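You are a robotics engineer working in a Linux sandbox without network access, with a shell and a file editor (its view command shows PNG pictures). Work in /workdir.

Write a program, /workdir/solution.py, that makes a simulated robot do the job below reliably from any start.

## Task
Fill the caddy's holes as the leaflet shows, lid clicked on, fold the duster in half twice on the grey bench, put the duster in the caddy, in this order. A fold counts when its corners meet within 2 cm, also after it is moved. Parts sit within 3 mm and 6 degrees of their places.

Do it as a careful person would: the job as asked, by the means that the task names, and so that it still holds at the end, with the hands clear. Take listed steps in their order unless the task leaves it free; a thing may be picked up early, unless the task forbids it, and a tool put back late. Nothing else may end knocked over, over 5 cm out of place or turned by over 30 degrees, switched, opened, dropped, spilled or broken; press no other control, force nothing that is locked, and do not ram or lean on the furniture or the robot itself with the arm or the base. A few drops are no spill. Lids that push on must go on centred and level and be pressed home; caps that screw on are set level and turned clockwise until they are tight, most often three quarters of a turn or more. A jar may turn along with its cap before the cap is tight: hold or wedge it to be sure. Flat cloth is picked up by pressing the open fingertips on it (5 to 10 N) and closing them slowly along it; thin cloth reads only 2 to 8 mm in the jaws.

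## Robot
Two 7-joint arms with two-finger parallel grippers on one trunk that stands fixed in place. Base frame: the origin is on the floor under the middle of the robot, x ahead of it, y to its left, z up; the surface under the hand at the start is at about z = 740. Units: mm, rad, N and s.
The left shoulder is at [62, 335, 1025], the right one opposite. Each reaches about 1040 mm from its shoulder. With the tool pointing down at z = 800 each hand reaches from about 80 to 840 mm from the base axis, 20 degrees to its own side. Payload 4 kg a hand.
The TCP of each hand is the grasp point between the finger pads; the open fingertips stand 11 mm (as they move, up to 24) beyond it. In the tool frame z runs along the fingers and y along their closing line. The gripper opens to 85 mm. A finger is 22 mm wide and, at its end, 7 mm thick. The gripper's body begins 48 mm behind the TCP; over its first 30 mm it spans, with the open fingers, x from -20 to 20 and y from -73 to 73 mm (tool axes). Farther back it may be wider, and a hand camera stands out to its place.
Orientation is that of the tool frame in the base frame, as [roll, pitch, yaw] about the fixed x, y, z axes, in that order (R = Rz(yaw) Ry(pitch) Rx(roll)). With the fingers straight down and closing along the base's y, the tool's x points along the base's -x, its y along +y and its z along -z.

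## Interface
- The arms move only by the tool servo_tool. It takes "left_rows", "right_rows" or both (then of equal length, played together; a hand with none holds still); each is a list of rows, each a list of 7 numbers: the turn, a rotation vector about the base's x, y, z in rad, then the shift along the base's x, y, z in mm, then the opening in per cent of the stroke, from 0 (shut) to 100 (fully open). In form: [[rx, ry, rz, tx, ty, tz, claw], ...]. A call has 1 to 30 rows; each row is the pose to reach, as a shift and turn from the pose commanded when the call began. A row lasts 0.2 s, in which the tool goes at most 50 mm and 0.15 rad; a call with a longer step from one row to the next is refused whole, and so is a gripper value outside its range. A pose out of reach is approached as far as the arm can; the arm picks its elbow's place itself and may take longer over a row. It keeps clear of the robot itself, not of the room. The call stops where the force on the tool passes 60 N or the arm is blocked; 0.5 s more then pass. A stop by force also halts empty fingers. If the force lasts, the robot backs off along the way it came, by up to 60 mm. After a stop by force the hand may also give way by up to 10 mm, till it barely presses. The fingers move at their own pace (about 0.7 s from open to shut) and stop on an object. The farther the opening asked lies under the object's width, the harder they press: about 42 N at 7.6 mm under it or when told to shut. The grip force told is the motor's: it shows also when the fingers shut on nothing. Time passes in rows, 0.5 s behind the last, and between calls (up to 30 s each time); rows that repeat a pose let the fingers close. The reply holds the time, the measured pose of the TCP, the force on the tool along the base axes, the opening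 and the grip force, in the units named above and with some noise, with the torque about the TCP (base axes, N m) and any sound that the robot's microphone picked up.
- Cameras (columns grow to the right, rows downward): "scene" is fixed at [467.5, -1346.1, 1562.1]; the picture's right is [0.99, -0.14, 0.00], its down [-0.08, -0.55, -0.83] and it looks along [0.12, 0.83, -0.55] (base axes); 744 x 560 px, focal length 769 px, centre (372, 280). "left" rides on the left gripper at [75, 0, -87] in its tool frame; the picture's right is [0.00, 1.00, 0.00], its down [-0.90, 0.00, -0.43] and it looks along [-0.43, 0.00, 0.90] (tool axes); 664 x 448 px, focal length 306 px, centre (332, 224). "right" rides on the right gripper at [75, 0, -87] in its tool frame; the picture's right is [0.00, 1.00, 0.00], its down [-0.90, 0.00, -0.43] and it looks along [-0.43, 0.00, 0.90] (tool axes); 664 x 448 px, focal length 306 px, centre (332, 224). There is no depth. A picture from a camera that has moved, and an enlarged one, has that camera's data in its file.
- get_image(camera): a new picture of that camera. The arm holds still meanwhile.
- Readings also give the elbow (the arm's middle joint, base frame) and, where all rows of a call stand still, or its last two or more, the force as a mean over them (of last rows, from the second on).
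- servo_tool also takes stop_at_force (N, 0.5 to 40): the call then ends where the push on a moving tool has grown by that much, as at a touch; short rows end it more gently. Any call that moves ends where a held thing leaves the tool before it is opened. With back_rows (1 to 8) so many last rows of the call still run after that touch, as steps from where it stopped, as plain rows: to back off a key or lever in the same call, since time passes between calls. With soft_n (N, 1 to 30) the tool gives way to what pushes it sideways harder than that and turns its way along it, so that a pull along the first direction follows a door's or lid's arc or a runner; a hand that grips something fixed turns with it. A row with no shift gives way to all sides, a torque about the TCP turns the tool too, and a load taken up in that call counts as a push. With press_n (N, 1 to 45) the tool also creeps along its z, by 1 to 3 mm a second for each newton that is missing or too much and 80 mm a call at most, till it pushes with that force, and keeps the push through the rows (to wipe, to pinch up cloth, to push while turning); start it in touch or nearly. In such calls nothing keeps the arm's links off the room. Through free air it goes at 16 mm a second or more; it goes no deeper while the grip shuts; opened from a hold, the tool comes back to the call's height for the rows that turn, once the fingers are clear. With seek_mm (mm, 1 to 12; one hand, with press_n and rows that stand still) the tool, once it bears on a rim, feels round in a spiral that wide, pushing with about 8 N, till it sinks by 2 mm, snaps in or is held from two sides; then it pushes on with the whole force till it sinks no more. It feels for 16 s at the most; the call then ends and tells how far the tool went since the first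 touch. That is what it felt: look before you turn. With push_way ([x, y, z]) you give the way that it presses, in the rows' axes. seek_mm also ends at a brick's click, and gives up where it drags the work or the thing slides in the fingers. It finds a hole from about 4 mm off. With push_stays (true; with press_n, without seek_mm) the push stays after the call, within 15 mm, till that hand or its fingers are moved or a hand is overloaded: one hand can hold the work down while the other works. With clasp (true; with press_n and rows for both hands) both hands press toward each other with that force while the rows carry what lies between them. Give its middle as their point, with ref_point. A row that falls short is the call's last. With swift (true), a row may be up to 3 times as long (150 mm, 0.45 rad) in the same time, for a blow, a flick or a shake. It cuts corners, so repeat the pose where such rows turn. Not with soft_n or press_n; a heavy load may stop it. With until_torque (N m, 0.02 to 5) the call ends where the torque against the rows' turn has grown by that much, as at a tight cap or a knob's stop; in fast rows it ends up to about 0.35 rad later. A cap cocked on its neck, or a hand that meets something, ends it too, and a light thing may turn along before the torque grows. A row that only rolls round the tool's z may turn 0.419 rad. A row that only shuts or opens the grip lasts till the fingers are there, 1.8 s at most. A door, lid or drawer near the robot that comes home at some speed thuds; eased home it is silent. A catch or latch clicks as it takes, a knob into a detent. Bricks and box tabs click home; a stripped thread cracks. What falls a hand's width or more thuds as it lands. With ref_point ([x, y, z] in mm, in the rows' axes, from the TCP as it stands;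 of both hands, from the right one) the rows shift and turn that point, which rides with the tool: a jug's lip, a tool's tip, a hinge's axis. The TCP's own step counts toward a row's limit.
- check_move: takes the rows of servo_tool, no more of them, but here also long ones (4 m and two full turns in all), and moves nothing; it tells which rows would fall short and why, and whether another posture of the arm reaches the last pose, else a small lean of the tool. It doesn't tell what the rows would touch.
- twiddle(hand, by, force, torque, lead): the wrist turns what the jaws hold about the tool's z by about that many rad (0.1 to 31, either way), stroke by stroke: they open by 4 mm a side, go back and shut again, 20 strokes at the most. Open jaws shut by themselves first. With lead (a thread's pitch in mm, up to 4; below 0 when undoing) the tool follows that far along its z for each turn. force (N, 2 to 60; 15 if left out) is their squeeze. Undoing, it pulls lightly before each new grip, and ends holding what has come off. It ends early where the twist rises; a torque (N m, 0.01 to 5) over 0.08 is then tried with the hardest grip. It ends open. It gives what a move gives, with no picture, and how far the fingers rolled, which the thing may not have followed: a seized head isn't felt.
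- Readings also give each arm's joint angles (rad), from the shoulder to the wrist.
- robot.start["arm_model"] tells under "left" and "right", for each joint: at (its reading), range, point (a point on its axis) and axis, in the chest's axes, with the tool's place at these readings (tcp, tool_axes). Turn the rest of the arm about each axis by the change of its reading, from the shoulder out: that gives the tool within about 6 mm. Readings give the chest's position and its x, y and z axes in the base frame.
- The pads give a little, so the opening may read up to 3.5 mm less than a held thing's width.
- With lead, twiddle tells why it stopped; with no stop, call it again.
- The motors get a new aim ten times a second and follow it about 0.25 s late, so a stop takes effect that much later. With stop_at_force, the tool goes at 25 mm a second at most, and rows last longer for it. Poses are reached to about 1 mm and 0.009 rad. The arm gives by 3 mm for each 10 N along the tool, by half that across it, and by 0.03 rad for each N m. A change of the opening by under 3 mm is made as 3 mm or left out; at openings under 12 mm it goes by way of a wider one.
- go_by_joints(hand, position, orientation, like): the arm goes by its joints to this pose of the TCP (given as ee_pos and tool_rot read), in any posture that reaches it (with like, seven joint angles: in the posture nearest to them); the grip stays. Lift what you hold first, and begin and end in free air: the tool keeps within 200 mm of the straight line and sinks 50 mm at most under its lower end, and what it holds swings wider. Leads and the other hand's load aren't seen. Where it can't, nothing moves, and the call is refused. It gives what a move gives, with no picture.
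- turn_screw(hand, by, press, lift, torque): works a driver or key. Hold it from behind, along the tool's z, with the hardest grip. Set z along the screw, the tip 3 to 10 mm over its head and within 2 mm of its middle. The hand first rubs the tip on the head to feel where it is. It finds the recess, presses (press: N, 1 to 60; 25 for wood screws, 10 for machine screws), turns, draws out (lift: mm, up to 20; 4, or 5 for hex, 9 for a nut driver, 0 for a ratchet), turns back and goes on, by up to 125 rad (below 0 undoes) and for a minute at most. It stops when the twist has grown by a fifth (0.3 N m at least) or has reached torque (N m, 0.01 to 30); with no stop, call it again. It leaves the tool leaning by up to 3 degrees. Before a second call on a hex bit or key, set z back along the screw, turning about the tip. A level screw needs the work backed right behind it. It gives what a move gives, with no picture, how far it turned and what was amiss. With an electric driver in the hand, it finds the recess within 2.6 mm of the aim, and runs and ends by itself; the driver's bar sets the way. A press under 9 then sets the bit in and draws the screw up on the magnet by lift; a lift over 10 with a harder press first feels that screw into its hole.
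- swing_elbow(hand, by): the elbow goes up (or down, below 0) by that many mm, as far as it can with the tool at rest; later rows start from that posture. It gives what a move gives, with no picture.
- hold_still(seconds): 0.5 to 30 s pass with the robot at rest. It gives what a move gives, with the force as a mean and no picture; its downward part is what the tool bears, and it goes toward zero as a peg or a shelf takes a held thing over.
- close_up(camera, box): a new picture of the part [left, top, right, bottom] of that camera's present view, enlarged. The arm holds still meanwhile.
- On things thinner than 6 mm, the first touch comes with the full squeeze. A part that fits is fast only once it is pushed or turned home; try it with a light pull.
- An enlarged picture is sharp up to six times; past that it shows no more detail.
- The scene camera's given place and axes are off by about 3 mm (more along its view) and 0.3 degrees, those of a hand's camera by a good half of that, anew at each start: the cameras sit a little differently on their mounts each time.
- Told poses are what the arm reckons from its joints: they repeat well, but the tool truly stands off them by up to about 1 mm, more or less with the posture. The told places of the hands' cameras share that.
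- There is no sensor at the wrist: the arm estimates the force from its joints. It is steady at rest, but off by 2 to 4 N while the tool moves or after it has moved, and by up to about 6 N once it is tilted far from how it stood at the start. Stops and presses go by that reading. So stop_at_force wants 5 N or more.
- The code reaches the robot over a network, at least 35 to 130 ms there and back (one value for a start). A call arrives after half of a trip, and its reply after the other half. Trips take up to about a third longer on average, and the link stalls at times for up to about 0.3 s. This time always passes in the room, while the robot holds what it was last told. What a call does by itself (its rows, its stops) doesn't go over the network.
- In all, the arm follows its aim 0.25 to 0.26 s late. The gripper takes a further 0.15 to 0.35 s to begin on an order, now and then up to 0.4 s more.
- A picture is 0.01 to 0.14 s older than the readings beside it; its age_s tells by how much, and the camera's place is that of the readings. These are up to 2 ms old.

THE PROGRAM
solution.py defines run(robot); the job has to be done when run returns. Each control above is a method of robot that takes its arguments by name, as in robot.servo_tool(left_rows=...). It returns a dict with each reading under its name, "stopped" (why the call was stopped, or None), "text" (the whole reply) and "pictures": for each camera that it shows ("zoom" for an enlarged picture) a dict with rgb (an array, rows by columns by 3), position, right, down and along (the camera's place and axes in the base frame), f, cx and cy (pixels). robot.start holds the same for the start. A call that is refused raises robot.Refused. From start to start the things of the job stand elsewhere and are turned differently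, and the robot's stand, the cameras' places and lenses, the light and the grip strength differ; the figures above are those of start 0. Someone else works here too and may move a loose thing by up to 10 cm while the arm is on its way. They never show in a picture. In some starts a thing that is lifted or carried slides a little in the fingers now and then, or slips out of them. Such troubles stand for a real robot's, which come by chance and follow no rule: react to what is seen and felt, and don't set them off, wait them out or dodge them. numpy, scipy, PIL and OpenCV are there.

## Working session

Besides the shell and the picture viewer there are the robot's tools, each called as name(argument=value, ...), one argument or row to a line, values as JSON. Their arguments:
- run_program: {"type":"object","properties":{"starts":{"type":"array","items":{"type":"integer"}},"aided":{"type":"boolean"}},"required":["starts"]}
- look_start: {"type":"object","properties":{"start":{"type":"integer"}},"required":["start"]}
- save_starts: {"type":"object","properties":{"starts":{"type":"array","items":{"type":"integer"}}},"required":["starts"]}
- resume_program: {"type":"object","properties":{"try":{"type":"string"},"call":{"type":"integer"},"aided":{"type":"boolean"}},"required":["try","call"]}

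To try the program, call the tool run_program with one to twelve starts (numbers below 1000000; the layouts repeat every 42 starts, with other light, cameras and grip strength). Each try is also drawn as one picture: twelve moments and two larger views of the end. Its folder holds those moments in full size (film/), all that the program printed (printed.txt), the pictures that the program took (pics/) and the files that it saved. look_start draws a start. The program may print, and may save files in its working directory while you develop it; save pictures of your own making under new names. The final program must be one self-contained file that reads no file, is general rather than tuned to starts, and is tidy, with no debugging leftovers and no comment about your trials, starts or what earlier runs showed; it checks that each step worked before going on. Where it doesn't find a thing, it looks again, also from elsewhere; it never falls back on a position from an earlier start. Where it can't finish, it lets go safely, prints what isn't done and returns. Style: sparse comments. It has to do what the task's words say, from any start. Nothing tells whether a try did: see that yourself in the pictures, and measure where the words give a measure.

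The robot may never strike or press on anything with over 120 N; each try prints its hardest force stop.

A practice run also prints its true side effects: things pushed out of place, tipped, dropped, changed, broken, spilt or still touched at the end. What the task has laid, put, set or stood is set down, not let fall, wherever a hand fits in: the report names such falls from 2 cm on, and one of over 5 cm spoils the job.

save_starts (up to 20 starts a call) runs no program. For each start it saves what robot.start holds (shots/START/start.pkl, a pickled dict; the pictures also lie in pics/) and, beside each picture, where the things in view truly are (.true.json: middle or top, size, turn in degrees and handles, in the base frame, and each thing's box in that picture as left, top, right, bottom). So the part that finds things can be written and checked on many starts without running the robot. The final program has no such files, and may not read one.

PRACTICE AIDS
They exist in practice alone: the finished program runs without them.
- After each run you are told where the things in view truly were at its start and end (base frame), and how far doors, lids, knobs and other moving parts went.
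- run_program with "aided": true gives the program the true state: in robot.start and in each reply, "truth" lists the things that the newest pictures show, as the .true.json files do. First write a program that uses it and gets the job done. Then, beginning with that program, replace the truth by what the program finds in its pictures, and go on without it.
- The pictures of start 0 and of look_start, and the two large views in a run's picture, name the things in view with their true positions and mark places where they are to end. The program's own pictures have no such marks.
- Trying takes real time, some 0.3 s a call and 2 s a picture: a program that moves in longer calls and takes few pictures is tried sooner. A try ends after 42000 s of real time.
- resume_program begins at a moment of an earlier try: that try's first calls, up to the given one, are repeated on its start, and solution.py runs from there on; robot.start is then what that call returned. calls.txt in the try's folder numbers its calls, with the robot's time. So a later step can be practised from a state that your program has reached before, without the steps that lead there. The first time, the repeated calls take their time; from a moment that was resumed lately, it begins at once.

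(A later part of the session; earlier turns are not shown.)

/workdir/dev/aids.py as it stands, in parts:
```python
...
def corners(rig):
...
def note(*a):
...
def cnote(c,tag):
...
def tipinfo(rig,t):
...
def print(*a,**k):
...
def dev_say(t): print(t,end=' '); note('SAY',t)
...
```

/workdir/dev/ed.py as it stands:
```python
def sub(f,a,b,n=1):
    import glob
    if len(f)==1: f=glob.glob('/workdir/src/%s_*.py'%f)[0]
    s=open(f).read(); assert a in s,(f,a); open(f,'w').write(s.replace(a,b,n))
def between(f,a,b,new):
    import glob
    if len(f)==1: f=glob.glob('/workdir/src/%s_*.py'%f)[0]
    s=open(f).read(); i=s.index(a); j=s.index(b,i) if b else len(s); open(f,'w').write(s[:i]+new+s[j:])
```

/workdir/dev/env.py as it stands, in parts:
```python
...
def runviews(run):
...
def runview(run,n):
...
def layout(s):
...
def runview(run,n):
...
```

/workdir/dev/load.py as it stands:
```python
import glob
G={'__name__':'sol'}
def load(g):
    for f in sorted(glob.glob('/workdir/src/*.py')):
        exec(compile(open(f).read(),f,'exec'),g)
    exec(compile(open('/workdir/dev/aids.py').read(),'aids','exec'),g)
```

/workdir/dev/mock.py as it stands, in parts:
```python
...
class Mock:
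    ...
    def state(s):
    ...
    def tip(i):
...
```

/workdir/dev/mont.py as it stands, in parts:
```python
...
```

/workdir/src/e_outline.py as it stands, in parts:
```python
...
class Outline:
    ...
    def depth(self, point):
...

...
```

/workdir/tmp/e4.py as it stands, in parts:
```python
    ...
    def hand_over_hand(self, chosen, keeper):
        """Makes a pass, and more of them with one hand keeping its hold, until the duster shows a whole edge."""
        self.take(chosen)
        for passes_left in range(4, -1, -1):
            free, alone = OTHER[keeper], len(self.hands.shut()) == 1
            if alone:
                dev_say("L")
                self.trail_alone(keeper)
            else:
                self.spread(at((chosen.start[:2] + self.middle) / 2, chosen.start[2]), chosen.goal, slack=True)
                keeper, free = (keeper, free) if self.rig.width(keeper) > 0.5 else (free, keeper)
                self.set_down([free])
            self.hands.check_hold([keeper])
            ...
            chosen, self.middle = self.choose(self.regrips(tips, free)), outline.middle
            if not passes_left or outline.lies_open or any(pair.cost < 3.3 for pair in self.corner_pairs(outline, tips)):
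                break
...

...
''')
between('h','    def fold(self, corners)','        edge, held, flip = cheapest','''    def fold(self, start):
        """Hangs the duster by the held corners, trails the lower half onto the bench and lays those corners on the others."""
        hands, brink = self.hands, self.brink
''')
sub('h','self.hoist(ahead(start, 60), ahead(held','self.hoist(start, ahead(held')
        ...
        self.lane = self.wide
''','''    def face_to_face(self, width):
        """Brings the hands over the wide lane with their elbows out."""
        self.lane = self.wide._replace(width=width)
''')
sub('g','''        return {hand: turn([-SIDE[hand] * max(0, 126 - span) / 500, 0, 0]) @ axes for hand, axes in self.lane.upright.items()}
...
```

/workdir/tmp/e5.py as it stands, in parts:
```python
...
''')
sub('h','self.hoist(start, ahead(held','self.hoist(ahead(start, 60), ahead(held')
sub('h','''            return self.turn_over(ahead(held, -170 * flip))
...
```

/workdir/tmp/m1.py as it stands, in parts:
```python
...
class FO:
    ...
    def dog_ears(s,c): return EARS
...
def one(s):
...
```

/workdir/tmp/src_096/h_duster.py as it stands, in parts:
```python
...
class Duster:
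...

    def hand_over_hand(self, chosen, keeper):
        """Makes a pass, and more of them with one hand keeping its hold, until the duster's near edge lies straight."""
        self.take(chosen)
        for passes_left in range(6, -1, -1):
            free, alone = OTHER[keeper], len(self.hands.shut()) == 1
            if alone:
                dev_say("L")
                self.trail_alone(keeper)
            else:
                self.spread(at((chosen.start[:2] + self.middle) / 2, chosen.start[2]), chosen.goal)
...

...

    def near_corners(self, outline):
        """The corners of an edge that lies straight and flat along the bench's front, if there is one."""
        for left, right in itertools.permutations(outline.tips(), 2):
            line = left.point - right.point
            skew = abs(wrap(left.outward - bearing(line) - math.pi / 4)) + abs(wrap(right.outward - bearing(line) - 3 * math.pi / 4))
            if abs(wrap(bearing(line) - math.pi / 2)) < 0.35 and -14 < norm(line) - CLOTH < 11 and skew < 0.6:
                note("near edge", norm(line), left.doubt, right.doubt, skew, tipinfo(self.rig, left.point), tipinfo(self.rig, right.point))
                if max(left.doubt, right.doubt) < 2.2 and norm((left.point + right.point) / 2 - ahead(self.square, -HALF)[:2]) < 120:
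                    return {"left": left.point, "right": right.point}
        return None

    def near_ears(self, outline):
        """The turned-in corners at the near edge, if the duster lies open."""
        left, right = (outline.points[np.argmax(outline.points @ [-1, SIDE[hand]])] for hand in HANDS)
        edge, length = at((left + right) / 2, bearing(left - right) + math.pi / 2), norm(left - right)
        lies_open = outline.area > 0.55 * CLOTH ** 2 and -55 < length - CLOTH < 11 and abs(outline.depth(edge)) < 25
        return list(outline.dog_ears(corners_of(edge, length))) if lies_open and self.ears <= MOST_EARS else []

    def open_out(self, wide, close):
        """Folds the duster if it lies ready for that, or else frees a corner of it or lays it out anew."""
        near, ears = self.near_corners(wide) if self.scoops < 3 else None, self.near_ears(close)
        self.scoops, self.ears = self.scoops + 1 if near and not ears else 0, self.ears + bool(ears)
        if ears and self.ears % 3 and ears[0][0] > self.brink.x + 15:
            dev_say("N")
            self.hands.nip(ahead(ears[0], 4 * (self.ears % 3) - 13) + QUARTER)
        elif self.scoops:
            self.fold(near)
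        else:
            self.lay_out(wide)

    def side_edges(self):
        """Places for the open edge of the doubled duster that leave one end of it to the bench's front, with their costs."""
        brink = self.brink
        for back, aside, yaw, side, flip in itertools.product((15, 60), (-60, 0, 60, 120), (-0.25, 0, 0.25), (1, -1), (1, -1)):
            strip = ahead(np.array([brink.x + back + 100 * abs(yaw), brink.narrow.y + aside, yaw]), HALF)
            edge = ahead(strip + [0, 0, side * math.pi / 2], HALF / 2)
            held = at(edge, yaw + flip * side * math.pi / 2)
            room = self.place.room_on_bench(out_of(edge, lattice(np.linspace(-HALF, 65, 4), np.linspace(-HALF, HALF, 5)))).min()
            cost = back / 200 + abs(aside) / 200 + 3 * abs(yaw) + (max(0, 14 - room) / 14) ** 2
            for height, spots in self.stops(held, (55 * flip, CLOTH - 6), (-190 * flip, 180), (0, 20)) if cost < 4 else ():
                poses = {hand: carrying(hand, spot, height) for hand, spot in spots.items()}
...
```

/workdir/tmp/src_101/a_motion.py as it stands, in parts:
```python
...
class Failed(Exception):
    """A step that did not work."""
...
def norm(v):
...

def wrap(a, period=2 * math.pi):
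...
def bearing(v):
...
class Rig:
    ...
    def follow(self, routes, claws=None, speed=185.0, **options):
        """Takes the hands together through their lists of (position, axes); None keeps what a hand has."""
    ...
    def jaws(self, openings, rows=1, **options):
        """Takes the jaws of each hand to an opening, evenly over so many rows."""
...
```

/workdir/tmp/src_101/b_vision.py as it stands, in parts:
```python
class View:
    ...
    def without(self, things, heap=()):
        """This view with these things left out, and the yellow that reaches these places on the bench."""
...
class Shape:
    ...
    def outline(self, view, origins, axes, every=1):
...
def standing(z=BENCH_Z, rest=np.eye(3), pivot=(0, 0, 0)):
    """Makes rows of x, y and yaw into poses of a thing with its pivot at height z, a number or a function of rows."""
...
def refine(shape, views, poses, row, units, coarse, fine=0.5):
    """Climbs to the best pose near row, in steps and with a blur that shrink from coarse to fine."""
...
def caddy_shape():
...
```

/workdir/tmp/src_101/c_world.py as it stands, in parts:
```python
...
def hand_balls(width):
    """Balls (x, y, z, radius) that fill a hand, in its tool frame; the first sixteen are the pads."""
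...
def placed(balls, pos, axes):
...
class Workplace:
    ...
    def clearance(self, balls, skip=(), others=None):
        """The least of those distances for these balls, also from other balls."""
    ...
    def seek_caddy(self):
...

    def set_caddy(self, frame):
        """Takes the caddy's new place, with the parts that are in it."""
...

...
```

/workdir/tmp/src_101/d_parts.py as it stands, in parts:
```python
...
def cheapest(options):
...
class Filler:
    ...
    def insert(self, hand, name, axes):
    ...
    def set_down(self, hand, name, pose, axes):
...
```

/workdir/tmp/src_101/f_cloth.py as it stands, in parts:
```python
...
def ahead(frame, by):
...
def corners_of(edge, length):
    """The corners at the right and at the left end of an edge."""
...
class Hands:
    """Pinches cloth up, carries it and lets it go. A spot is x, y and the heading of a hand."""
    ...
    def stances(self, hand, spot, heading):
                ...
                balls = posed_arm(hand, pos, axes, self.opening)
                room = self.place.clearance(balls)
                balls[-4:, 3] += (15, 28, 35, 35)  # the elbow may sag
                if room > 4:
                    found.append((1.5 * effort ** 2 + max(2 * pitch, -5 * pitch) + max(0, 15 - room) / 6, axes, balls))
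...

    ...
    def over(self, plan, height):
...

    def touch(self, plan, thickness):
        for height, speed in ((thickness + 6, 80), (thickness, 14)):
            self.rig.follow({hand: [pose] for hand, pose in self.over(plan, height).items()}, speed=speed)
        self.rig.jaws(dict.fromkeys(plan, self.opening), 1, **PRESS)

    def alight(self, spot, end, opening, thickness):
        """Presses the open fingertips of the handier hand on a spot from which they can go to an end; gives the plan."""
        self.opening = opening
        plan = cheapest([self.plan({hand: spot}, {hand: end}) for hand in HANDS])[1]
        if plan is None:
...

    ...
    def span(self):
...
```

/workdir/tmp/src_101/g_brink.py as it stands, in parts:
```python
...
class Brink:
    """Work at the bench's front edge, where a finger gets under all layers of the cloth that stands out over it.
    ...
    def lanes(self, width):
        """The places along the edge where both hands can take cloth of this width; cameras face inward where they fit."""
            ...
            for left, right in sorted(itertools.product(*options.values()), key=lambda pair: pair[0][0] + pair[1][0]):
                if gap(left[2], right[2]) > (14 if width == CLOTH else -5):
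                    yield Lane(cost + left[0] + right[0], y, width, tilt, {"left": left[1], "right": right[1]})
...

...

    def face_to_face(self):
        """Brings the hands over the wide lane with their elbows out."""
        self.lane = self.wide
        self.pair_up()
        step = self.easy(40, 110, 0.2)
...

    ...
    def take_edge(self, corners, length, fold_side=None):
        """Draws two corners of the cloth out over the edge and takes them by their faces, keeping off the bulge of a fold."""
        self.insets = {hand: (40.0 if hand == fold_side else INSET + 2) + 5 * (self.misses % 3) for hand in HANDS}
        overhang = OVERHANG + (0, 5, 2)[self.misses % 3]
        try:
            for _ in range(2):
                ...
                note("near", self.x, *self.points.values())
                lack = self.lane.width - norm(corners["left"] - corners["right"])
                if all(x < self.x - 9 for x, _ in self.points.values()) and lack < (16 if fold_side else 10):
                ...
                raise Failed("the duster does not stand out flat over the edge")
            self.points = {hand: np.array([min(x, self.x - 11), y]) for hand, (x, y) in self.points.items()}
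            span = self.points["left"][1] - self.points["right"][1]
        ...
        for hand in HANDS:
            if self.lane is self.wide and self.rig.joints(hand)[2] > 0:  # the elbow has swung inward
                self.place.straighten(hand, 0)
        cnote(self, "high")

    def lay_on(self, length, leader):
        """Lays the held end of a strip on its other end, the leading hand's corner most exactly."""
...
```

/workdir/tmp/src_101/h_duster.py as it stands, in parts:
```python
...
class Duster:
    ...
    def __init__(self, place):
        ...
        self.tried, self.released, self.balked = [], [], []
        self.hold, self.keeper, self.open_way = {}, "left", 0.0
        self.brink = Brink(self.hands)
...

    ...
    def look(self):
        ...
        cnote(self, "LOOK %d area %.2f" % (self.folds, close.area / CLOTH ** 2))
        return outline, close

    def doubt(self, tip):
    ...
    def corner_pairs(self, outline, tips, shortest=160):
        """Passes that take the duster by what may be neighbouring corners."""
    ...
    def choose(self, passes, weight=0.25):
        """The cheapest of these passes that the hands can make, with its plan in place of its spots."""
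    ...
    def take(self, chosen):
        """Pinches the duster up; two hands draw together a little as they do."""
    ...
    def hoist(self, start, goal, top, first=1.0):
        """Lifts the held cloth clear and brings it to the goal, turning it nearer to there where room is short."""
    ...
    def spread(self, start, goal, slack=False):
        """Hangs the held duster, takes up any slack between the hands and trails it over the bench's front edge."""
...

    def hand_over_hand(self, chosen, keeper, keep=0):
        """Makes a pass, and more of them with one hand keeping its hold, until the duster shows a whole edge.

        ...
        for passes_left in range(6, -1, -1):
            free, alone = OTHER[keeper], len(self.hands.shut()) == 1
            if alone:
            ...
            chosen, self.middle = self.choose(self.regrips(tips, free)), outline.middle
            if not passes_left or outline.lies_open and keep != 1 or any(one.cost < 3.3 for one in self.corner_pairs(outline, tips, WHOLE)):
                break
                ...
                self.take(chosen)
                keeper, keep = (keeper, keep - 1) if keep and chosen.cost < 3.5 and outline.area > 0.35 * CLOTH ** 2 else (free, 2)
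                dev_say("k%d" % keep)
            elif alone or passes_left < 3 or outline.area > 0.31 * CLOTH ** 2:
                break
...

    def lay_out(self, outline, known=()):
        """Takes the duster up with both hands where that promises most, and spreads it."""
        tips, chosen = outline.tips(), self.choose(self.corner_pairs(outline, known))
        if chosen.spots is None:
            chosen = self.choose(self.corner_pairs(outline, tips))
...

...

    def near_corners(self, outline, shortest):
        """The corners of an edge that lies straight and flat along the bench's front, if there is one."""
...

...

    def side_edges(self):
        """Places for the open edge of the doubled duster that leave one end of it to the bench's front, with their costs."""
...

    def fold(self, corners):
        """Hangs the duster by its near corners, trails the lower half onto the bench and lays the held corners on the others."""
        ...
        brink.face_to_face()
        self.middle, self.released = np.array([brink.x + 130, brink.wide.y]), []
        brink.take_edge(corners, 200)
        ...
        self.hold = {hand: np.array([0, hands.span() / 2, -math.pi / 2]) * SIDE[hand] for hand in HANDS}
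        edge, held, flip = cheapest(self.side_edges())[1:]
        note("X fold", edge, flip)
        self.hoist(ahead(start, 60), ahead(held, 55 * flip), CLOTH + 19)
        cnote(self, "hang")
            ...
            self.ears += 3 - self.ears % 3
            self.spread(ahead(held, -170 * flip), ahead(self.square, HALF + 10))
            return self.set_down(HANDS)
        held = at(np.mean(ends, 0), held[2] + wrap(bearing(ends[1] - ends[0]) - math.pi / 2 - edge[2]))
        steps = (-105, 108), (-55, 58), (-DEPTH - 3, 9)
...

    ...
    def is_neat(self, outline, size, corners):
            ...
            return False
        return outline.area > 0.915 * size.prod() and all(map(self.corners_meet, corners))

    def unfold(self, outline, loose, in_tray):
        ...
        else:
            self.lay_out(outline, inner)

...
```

View /workdir/tmp/a.png

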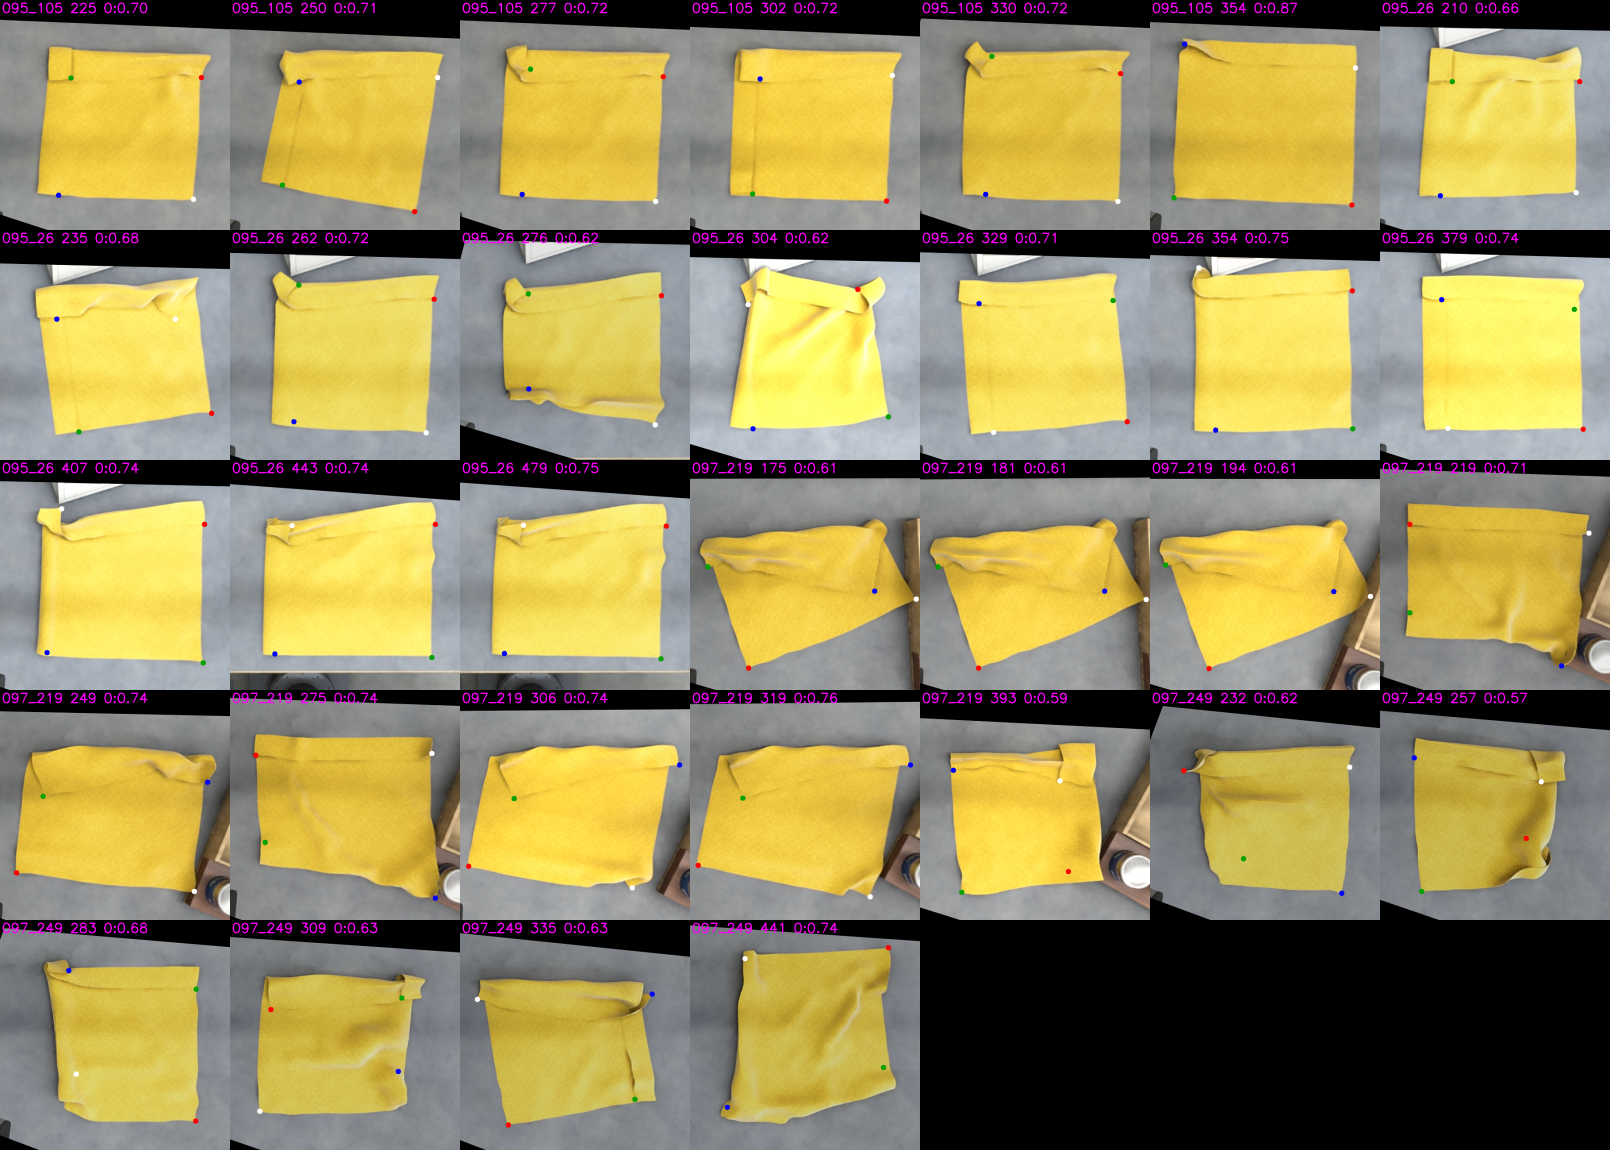

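```bash
cd /workdir && sed -n 176,192p runs/097_start219/trace.txt | sed 's/J\[[^]]*\]//g; s/C\[\[.*\]\]//' | cut -c1-230; python3 - <<'E'
import sys; sys.path.insert(0,'dev')
from env import *
run='097_start219'
for n in sorted(runviews(run)):
    if 170<n<200: print(n,[(t['centre'],t['yaw']) for t in runview(run,n).state['truth'] if t['name']=='wooden caddy'])
d=pickle.load(open('runs/097_start219/cp_filled.pkl','rb')); print(d['place']['caddy'])
E
```

```text
176 t297.5 (647s) servo_tool {'left_rows': 1, 'right_rows': 1} l [ 469.9  169.9 1083.4] hd-6 lean[ 11. -21.] w85.2 F[-0.6  0.5 -0.8]  r [ 469.7  -95.6 1081.8] hd11 lean[10. 21.] w85.2 F[-0.4 -1.2  0.6]    
177 t298.3 (648s) servo_tool {'left_rows': 1, 'right_rows': 1} l [ 472.6  176.2 1083.4] hd-6 lean[ 11. -21.] w85.2 F[-0.2 -0.2 -0.8]  r [ 471.3  -89.  1081.7] hd11 lean[11. 21.] w85.2 F[ 0.  -0.6 -0.5]    
178 t298.3 (648s) get_image {'camera': 'left'}  
179 t298.3 (648s) get_image {'camera': 'right'}  
180 t298.3 (649s) close_up {'camera': 'left', 'box': [125, 5, 542, 287]}  
181 t298.3 (649s) close_up {'camera': 'right', 'box': [120, 6, 538, 288]}  
182 t302.6 (652s) servo_tool {'left_rows': 13, 'right_rows': 13} l [ 502.  -135.7  832.6] hd-23 lean[0. 0.] w43.9 F[-0.8 -0.2 -0.3]  r [ 385.9 -509.4  950.3] hd0 lean[-0. -0.] w44.5 F[ 0.5 -1.2  0.2]    
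183 t303.9 (653s) servo_tool {'left_rows': 4} l [ 501.7 -136.5  770. ] hd-23 lean[-0. -0.] w43.9 F[-0.6  0.  -1.3]    
184 t305.1 (655s) servo_tool {'left_rows': 3} l [ 501.  -136.8  768.7] hd-23 lean[ 0. -0.] w44.5 F[-1.   0.1  5.7]    
185 t306.2 (657s) servo_tool {'left_rows': 3, 'press_n': 10, 'push_way': [0, 0, -1]} l [ 500.3 -138.5  768. ] hd-23 lean[-0. -1.] w45.2 F[-2.8 -1.   9.5]    
186 t328.8 (740s) servo_tool {'left_rows': 12, 'press_n': 10, 'push_way': [0, 0, -1]} l [ 500.  -140.3  771.1] hd-21 lean[-0. -0.] w18.5 F[-4.5 -3.   9.3]    
187 t330.2 (746s) servo_tool {'left_rows': 1} l [ 499.9 -135.2  771.6] hd-23 lean[-0. -0.] w8.1 F[-0.4 -0.9 -3.6]    
188 t332.8 (752s) servo_tool {'left_rows': 5} l [ 501.  -136.2  773.2] hd-23 lean[ 0. -0.] w40.0 F[-0.6 -0.9 -0.8]    
189 t334.4 (754s) servo_tool {'left_rows': 5} l [ 501.1 -136.1  873.3] hd-23 lean[ 0. -0.] w40.0 F[ 0.2 -1.1 -0.6]    
190 t338.3 (757s) servo_tool {'left_rows': 13, 'right_rows': 13} l [ 472.6  176.8 1083.4] hd-6 lean[ 10. -21.] w85.2 F[ 1.  -0.5 -0.8]  r [ 472.1  -90.3 1081.9] hd10 lean[11. 21.] w85.2 F[ 0.3 -1.3 -0.3]    
191 t338.3 (758s) get_image {'camera': 'left'}  
192 t338.3 (758s) get_image {'camera': 'right'}  
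172 [([483.0, -251.0, 757.0], -87.0)]
173 [([483.0, -251.0, 757.0], -87.0)]
174 [([483.0, -251.0, 757.0], -87.0)]
175 [([483.0, -251.0, 757.0], -87.0)]
178 [([483.0, -251.0, 757.0], -87.0)]
179 [([483.0, -251.0, 757.0], -87.0)]
180 [([483.0, -251.0, 757.0], -87.0)]
181 [([483.0, -251.0, 757.0], -87.0)]
191 [([440.0, -230.0, 757.0], -112.0)]
192 [([440.0, -230.0, 757.0], -112.0)]
193 [([440.0, -230.0, 757.0], -112.0)]
194 [([440.0, -230.0, 757.0], -112.0)]
[ 482.2 -251.8    4.8]
```

```bash
cd /workdir && python3 - <<'E'
import sys; sys.path.insert(0,'dev')
from ed import *
sub('f','''                room = self.place.clearance(balls)
''','''                room = self.place.clearance(np.r_[balls, placed(np.r_[hand_balls(0), hand_balls(self.opening / 2)], pos, axes)])
''')
sub('f','if room > 4:','if room > 8:')
between('f','    def touch(self','    def alight','''    def touch(self, plan, thickness):
        rig, near, down = self.rig, self.over(plan, thickness + 6), self.over(plan, thickness)
        rig.follow({hand: [pose] for hand, pose in near.items()}, speed=80, stop_at_force=15)
        if any(rig.pos(hand)[2] > pos[2] + 12 for hand, (pos, _) in near.items()):
            raise Failed("the fingers met something over the duster")
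        rig.follow({hand: [pose] for hand, pose in down.items()}, speed=14)
        rig.jaws(dict.fromkeys(plan, self.opening), 1, **PRESS)

''')
sub('c','''    def set_caddy(self, frame):''','''    def check_caddy(self, views):
        """Looks for the caddy anew unless these views show it where it was."""
        found, score = refine(caddy_shape(), views, standing(), self.caddy, (1, 1, 0.008), 3, 1.5)
        if score < 0.3 or norm((found - self.caddy) * [1, 1, 150]) > 13:
            note("CADDY MOVED?", found, self.caddy, score)
            with contextlib.suppress(Failed):
                self.seek_caddy()

    def set_caddy(self, frame):''')
sub('h','''        return outline, close
''','''        self.place.check_caddy([view.without([], outline.points) for view in outline.views])
        return outline, close
''')
between('h','    def hand_over_hand(','            free, alone =','''    def hand_over_hand(self, chosen, keeper):
        """Makes a pass, and more of them with one hand keeping its hold, until the duster lies open or shows a whole edge.

        The hands take turns, but a fresh grip on a clean corner is kept for a second pass.
        """
        self.take(chosen)
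        fresh = False
        for passes_left in range(6, -1, -1):
''')
sub('h','outline.lies_open and keep != 1 or','outline.lies_open or')
between('h','                keeper, keep = (keeper','            elif alone or','''                fresh = not (fresh and chosen.cost < 3.5 and outline.area > 0.35 * CLOTH ** 2)
                keeper = free if fresh else keeper
                dev_say("k%d" % (1 + fresh))
''')
between('h','    def lay_out(','        if chosen.spots is None:','''    def lay_out(self, outline, preferred=()):
        """Takes the duster up with both hands, in a preferred pass or where it promises most, and spreads it."""
        tips, chosen = outline.tips(), self.choose(preferred)
''')
sub('h','self.lay_out(outline, inner)','self.lay_out(outline, self.corner_pairs(outline, inner))')
between('h','    def near_corners(','    def side_edges(','''    def near_corners(self, outline):
        """The corners of an edge that lies straight and flat along the bench's front, if there is one, and its length."""
        for left, right in itertools.permutations(outline.tips(), 2):
            line = left.point - right.point
            skew = abs(wrap(left.outward - bearing(line) - math.pi / 4)) + abs(wrap(right.outward - bearing(line) - 3 * math.pi / 4))
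            if abs(wrap(bearing(line) - math.pi / 2)) < 0.35 and 230 < norm(line) < CLOTH + 11 and skew < 0.6:
                note("near edge", norm(line), left.doubt, right.doubt, skew, tipinfo(self.rig, left.point), tipinfo(self.rig, right.point))
                if max(left.doubt, right.doubt) < 2.2 and norm((left.point + right.point) / 2 - ahead(self.square, -HALF)[:2]) < 120:
                    return {"left": left.point, "right": right.point}, norm(line)
        return None, 0.0

    def near_ears(self, outline):
        """The turned-in corners at the near edge, if the duster lies flat."""
        left, right = (outline.points[np.argmax(outline.points @ [-1, SIDE[hand]])] for hand in HANDS)
        edge, length = at((left + right) / 2, bearing(left - right) + math.pi / 2), norm(left - right)
        is_edge = outline.area > 0.66 * CLOTH ** 2 and -55 < length - CLOTH < 11 and abs(outline.depth(edge)) < 25
        return list(outline.dog_ears(corners_of(edge, length))) if is_edge and self.ears <= MOST_EARS else []

    def open_out(self, wide, close):
        """Folds the duster if it lies ready for that, or else frees a corner or a side of it or lays it out anew.

        A side that is turned in only falls open at the bottom, and pinching turns the held edge in. So a narrowed
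        duster is first smoothed from the faces of its near edge, and then hung by a side.
        """
        (corners, length), ears = self.near_corners(wide), self.near_ears(close)
        sideways, self.narrowed = self.narrowed and length < CLOTH - 8, False
        is_ready = not sideways and not ears and (length > WHOLE or length > 0 and wide.lies_open)
        self.scoops, self.ears = self.scoops + 1 if is_ready and self.scoops < 3 else 0, self.ears + bool(ears)
        if sideways:
            dev_say("TURN")
            self.lay_out(wide, [one for one in self.corner_pairs(wide, wide.tips(), 270) if abs(one.start[2]) > 1])
        elif ears and self.ears % 3 and ears[0][0] > self.brink.x + 15:
            dev_say("N")
            self.hands.nip(ahead(ears[0], 4 * (self.ears % 3) - 13) + QUARTER)
        elif self.scoops:
            self.take_by_faces(corners, CLOTH if length > WHOLE - 8 else length + 4)
        else:
            self.lay_out(wide)

    def take_by_faces(self, corners, width):
        """Takes the near corners at the bench's edge, and folds the duster if the whole edge lies between them."""
        hands, brink = self.hands, self.brink
        brink.face_to_face(width)
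        self.middle, self.released = np.array([brink.x + 130, brink.wide.y]), []
        self.narrowed = brink.take_edge(corners, 200) < CLOTH - 10
        start = ahead(at((hands.tip("left") + hands.tip("right")) / 2, 0), 60)
        self.hold = {hand: np.array([0, hands.span() / 2, -math.pi / 2]) * SIDE[hand] for hand in HANDS}
        self.narrowed and dev_say("NARROW")
        (self.smooth if self.narrowed else self.fold)(start)

    def smooth(self, start):
        self.spread(start, ahead(self.square, HALF + 10))
        self.set_down(HANDS)

''')
between('h','    def fold(self, corners):','        edge, held, flip =','''    def fold(self, start):
        """Hangs the held duster, trails its lower half onto the bench and lays the held corners on the others."""
        hands, brink = self.hands, self.brink
''')
sub('h','self.hoist(ahead(start, 60), ahead(held','self.hoist(start, ahead(held')
sub('h','''            self.spread(ahead(held, -170 * flip), ahead(self.square, HALF + 10))
            return self.set_down(HANDS)
''','''            return self.smooth(ahead(held, -170 * flip))
''')
sub('h','self.hold, self.keeper, self.open_way = {}, "left", 0.0','self.hold, self.narrowed, self.open_way = {}, False, 0.0')
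sub('h','outline.area > 0.915 * size.prod()','outline.area > (0.975 - 0.03 * self.folds) * size.prod()')
sub('g','''    def face_to_face(self):
        """Brings the hands over the wide lane with their elbows out."""
        self.lane = self.wide
''','''    def face_to_face(self, width):
        """Brings the hands over the wide lane with their elbows out."""
        self.lane = self.wide if width == CLOTH else cheapest(self.lanes(width))
''')
sub('g','(14 if width == CLOTH else -5)','(14 if width > HALF else -5)')
sub('g','''keeping off the bulge of a fold."""''','''keeping off the bulge of a fold.

        Gives the distance between the corners.
        """''')
between('g','                lack = self.lane.width','            self.points = {hand: np.array([min(x','''                width, overhangs = norm(corners["left"] - corners["right"]), all(x < self.x - 9 for x, _ in self.points.values())
                if overhangs and width > self.lane.width - (16 if fold_side else 10):
                    break
            if not overhangs or width < self.lane.width - (16 if fold_side else 30):
                raise Failed("the duster does not stand out flat over the edge")
''')
sub('g','if self.lane is self.wide and self.rig.joints','if self.lane is not self.narrow and self.rig.joints')
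sub('g','''        cnote(self, "high")
''','''        cnote(self, "high")
        return width
''')
sub('h','np.array([brink.x + 130, brink.wide.y])','np.array([brink.x + 130, brink.lane.y])')
E
cat tmp/m1.py; cat dev/mock.py | head -80; cat > tmp/ln.py <<'E'
import sys,time; sys.path.insert(0,'/workdir/dev')
from env import *
for s in range(0,42,2):
    p=layout(s); b=Brink(Hands(p)); o=[]
    for w in (312,290,275,255,236):
        try: l=cheapest(b.lanes(w)); o.append('%.1f y%d t%.2f sl%.2f/%.2f'%(l.cost,l.y,l.tilt,l.upright['left'][1,2],l.upright['right'][1,2]))
        except Failed: o.append('-')
    print(s,int(b.x),' | '.join(o))
E
python3 tmp/ln.py
```

```text
import sys; sys.path.insert(0,'/workdir/dev')
from mock import *
import time
env.dev_glance=env.dev_held=lambda *a:None
BX=[0]
class FO:
    def __init__(s,p): s.points=np.array([[BX[0]-24,p[1]+k] for k in range(-60,60,4)])
    def corner(s,c,w): return c[:2]
    def dog_ears(s,c): return EARS
EARS=[]
def one(s):
    t0=time.time(); p,d=setup(s); stage='lay'; t1=time.time()-t0; b=d.brink; r=p.rig.robot; W=[]; J=[]
    BX[0]=b.x; b.sight=lambda h,p,*a:FO(p)
    def nx(): W.append(r.worst); r.worst=0; J.append(getattr(r,'j1',9)); r.j1=9; d.hands.go({hand: d.lookout(hand, d.middle) for hand in HANDS}, STROKE)
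    EARS.clear()
    try:
        o=outline_of(rect(d.square,156,156)); d.middle=d.square[:2]; nx(); tri=outline_of(out_of(d.far_edge,[(20,220),(-200,0),(20,-220)])); rope=outline_of(rect(d.far_edge,30,150)); lone=lambda:outline_of(out_of(d.diagonal(d.hands.shut()[0]),[(30,0),(-300,60),(-380,0),(-300,-60)])); kite=lambda:outline_of(out_of(d.far_edge,[(20,140*SIDE[d.hands.shut()[0]]),(-255,110*SIDE[d.hands.shut()[0]]),(-200,-20*SIDE[d.hands.shut()[0]]),(20,-50*SIDE[d.hands.shut()[0]])])); nar=outline_of(rect(ahead(d.far_edge,-120),135,135)); Q=[rope,lone,kite,nar,o,nar,o,nar,o]; env.Outline=lambda *a:Q.pop(0)() if callable(Q[0]) else Q.pop(0); d.hands.stretch=lambda m:(330 if len(Q)>7 else 220); d.lay_out(o); assert len(Q)==4,len(Q); stage='side'; nx(); d.free_sides(d.near_corners(nar,230)); nx(); d.free_sides(d.near_corners(nar,230)); assert not Q,len(Q); stage='fold1'; nx()
        stage='ear'; EARS.append(1); d.fold({h:t.point for h,t in d.near_corners(o,298).items()}); EARS.clear(); nx(); stage='nip'
        for c in corners_of(ahead(d.square,-HALF+30)+[0,0,math.pi],300): d.hands.nip(c+QUARTER); nx()
        stage='fold1'; d.fold({h:t.point for h,t in d.near_corners(o,298).items()}); stage='fold2'; nx()
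        d.fold_again({h:d.middle+[-156,78*SIDE[h]] for h in HANDS},312); stage='stow'; nx()
        b.sight=lambda h,p,*a:FO(p); d.stow(np.array([b.x+165,b.narrow.y+78*np.sign(d.open_way),d.open_way])); stage='ok'; nx()
    except (Failed,AssertionError) as e: stage+=' '+str(e)+' '+' | '.join([l for l in LOG if 'FAULT' in l or 'ROUTE' in l][-2:])
    X=[l[7:] for l in LOG if l.startswith('X')][1:]
    L=lambda l:'%.1f y%d t%.2f s%s'%(l.cost,l.y,l.tilt,','.join('%.2f'%a[1,2] for a in l.upright.values()))
    return '%d E%d y%d %s %s w%s'%(s,b.x,b.narrow.y,'j1 %.2f:%d'%(min(J[1:]+[9]),np.argmin(J[1:]+[9])),stage,np.array(W[1:]))+''.join('@  '+l for l in LOG if l.startswith('HARD') and len(sys.argv)>1)
if __name__=='__main__':
    import multiprocessing as mp
    for r in mp.Pool(2).imap(one,[int(a) for a in sys.argv[1:]] or range(42)): print('\n'.join(' '.join(l.split())[:260] for l in r.split('@')))
import os; os.environ['OPENBLAS_NUM_THREADS']='1'
import sys; sys.path.insert(0,'/workdir/dev')
import env
from env import *
LOG=[]
def _note(*a): LOG.append(' '.join('%.2f'%x if isinstance(x,float) else str(x) for x in a))
env.note=_note; env.dev_say=env.dev_passes=env.cnote=env.zoom_scene=env.tipinfo=lambda *a:None
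Rig.call=env._call0
class Mock:
    class Refused(Exception): pass
    def __init__(s):
        s.j={h:plain_posture(h,*PARK[h]) for h in HANDS}; s.w={h:85. for h in HANDS}; s.t=0; s.start=s.state(); s.worst=0; s.gap=999
    def state(s):
        d={'stopped':None,'clock':s.t,'text':''}
        for h in HANDS:
            _,_,p,R=chain(h,s.j[h]); d.update({h+'_ee_pos':p,h+'_tool_rot':Rotation.from_matrix(R).as_euler('xyz'),h+'_width':s.w[h],h+'_ft_force':[0,0,0],h+'_joint angles':s.j[h]})
        u=unit(d['right_ee_pos']-d['left_ee_pos']); d['left_ft_force']=3*u; d['right_ft_force']=-3*u
        return d
    def servo_tool(s,**a):
        for h in HANDS:
            if h+'_rows' in a:
                _,_,p,R=chain(h,s.j[h]); rows=np.array(a[h+'_rows']); n=len(rows)
                assert np.linalg.norm(np.diff(np.r_[np.zeros((1,3)),rows[:,3:6]],axis=0),axis=1).max()<=50
                js=rehearse(h,s.j[h],[(p+r[3:6],turn(r[:3])@R) for r in rows]); s.j[h]=js[-1]; s.w[h]=max(2,rows[-1,6]*.85); w,k=max((joint_strain(np.r_[j[:5],max(abs(j[5]),.3),j[6]]),k) for k,j in enumerate(js)); s.worst=max(s.worst,w)
                mast=min(np.linalg.norm(forearm_balls(h,j)[:,:2],axis=1).min() for j in js); sing=min(abs(j[5]) for j in js); s.j1=min(getattr(s,'j1',9),min(j[1] for j in js))
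                if w>1.35 or mast<93 or sing<0.12:
                    import traceback; st=[f'{f.name}:{f.lineno}' for f in traceback.extract_stack() if 'g_brink' in f.filename or 'h_duster' in f.filename][-2:]
                    LOG.append(f'HARD {h[0]} {w:.1f} m{mast:.0f} s{sing:.2f} {k}/{n} {js[k]} '+' '.join(st))
        s.t+=.5+.2*n
        return s.state()
    def swing_elbow(s,hand,by): s.j[hand]=plain_posture(hand,*chain(hand,s.j[hand])[2:]); return s.state()
    def go_by_joints(s,hand,like,**k): s.j[hand]=np.array(like); return s.state()
def outline_of(poly):
    o=Outline.__new__(Outline); P=np.array(list(poly)+[poly[0]],float)[:,:2]
    if cv2.contourArea(P.astype(np.float32),True)<0: P=P[::-1]
    run=np.r_[0,np.cumsum(np.linalg.norm(np.diff(P,axis=0),axis=1))]
    o.points=np.stack([np.interp(np.arange(0,run[-1],2),run,a) for a in P.T],1)
    m=cv2.moments(o.points.astype(np.float32)); o.area=m['m00']; o.middle=np.array([m['m10'],m['m01']])/o.area; o.whole=True; o.lies_open=o.area>.52*312**2
    def tip(i):
        (_,b,_),(_,a,_)=o.arm(i,-4,-44),o.arm(i,4,44); ang=(bearing(b)-bearing(a))%(2*math.pi)
        return Tip(o.points[i],bearing(-a-b),1+2*abs(ang-math.pi/2),i)
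    o.tip=tip; o.spill=lambda i:1; o.crease=lambda *a:.2
    return o
def rect(f,a,b): return out_of(f,[(a,b),(-a,b),(-a,-b),(a,-b)])
def setup(s):
    p=layout(s); p.rig=Rig(Mock()); p.heap=np.array(p.box)[:,:2]; d=Duster(p); p.heap=np.zeros((0,2)); LOG.clear(); p.seek_caddy=p.picture=lambda *a:None; p.find_caddy=lambda v:True; return p,d
0 415 0.4 y0 t0.50 sl0.09/-0.09 | 0.2 y0 t0.50 sl0.06/-0.06 | 0.2 y0 t0.50 sl0.03/-0.03 | 0.2 y0 t0.50 sl0.04/-0.00 | 1.2 y0 t0.50 sl-0.06/0.06
2 465 0.2 y0 t0.50 sl0.05/-0.05 | 0.2 y0 t0.50 sl0.06/-0.06 | 0.1 y0 t0.50 sl0.03/-0.03 | 0.1 y0 t0.50 sl0.04/-0.00 | 1.1 y0 t0.50 sl-0.06/0.06
4 365 0.9 y0 t0.50 sl0.20/-0.20 | 0.7 y0 t0.50 sl0.16/-0.16 | 0.8 y0 t0.50 sl0.11/-0.11 | 1.3 y-60 t0.50 sl-0.10/-0.26 | 2.5 y0 t0.35 sl-0.06/0.06
6 315 1.3 y0 t0.50 sl0.23/-0.23 | 1.4 y-40 t0.50 sl0.08/-0.32 | 1.5 y-60 t0.50 sl-0.00/-0.36 | 3.0 y60 t0.40 sl0.29/0.10 | -
8 415 0.4 y0 t0.50 sl0.09/-0.09 | 0.2 y0 t0.50 sl0.06/-0.06 | 0.2 y0 t0.50 sl0.03/-0.03 | 0.2 y0 t0.50 sl0.04/-0.00 | 1.2 y0 t0.50 sl-0.06/0.06
10 315 1.3 y0 t0.50 sl0.23/-0.23 | 1.4 y-40 t0.50 sl0.08/-0.32 | 1.5 y-60 t0.50 sl-0.00/-0.36 | 3.0 y60 t0.40 sl0.29/0.10 | -
12 265 2.4 y0 t0.50 sl0.23/-0.23 | 2.5 y-40 t0.50 sl0.08/-0.32 | 2.6 y60 t0.50 sl0.36/0.00 | 6.4 y-140 t0.45 sl-0.31/-0.53 | -
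14 415 0.9 y60 t0.50 sl0.23/-0.02 | 0.5 y40 t0.50 sl0.18/-0.01 | 0.5 y40 t0.50 sl0.15/-0.02 | 0.4 y20 t0.50 sl0.06/0.02 | 1.3 y20 t0.50 sl-0.04/0.08
16 315 1.3 y0 t0.50 sl0.23/-0.23 | 1.4 y-40 t0.50 sl0.08/-0.32 | 1.5 y-60 t0.50 sl-0.00/-0.36 | 3.0 y60 t0.40 sl0.29/0.10 | -
18 215 3.9 y0 t0.40 sl0.23/-0.23 | 3.9 y-40 t0.40 sl0.08/-0.32 | 4.1 y-60 t0.40 sl-0.00/-0.36 | - | -
20 365 2.0 y100 t0.50 sl0.46/-0.01 | 1.6 y80 t0.50 sl0.37/0.00 | 1.4 y80 t0.50 sl0.35/0.03 | 1.6 y60 t0.50 sl0.26/0.10 | 3.6 y100 t0.45 sl0.28/0.22
22 365 2.0 y100 t0.50 sl0.46/-0.01 | 1.6 y80 t0.50 sl0.37/0.00 | 1.4 y80 t0.50 sl0.35/0.03 | 1.6 y60 t0.50 sl0.26/0.10 | 3.6 y100 t0.45 sl0.28/0.22
24 365 3.1 y240 t0.50 sl-0.52/0.02 | 3.3 y240 t0.50 sl-0.55/0.01 | 3.2 y140 t0.50 sl0.49/0.17 | 3.7 y240 t0.50 sl-0.57/-0.00 | 4.3 y240 t0.50 sl-0.56/-0.01
26 365 0.9 y0 t0.50 sl0.20/-0.20 | 0.7 y0 t0.50 sl0.16/-0.16 | 0.8 y0 t0.50 sl0.11/-0.11 | 1.3 y-60 t0.50 sl-0.10/-0.26 | 2.5 y0 t0.35 sl-0.06/0.06
28 365 0.9 y0 t0.50 sl0.20/-0.20 | 0.7 y0 t0.50 sl0.16/-0.16 | 0.8 y0 t0.50 sl0.11/-0.11 | 1.3 y-60 t0.50 sl-0.10/-0.26 | 2.5 y0 t0.35 sl-0.06/0.06
30 365 0.9 y0 t0.50 sl0.20/-0.20 | 0.7 y0 t0.50 sl0.16/-0.16 | 0.8 y0 t0.50 sl0.11/-0.11 | 1.3 y-60 t0.50 sl-0.10/-0.26 | 2.5 y0 t0.35 sl-0.06/0.06
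32 265 2.4 y0 t0.50 sl0.23/-0.23 | 2.5 y-40 t0.50 sl0.08/-0.32 | 2.6 y60 t0.50 sl0.36/0.00 | 6.4 y140 t0.45 sl0.53/0.31 | -
34 315 1.3 y0 t0.50 sl0.23/-0.23 | 1.4 y-40 t0.50 sl0.08/-0.32 | 1.5 y-60 t0.50 sl-0.00/-0.36 | 3.0 y60 t0.40 sl0.29/0.10 | -
36 315 3.1 y-120 t0.50 sl-0.09/-0.56 | 2.5 y-100 t0.50 sl-0.06/-0.46 | 2.6 y-100 t0.50 sl-0.12/-0.44 | 3.3 y-80 t0.40 sl-0.13/-0.32 | -
38 315 1.4 y20 t0.50 sl0.29/-0.17 | 1.4 y40 t0.50 sl0.32/-0.08 | 1.5 y60 t0.50 sl0.36/0.00 | 3.0 y60 t0.40 sl0.29/0.10 | -
40 365 1.3 y40 t0.50 sl0.28/-0.08 | 1.0 y40 t0.50 sl0.28/-0.04 | 0.9 y40 t0.50 sl0.23/-0.02 | 1.3 y60 t0.50 sl0.26/0.10 | 2.7 y0 t0.35 sl-0.06/0.06
```

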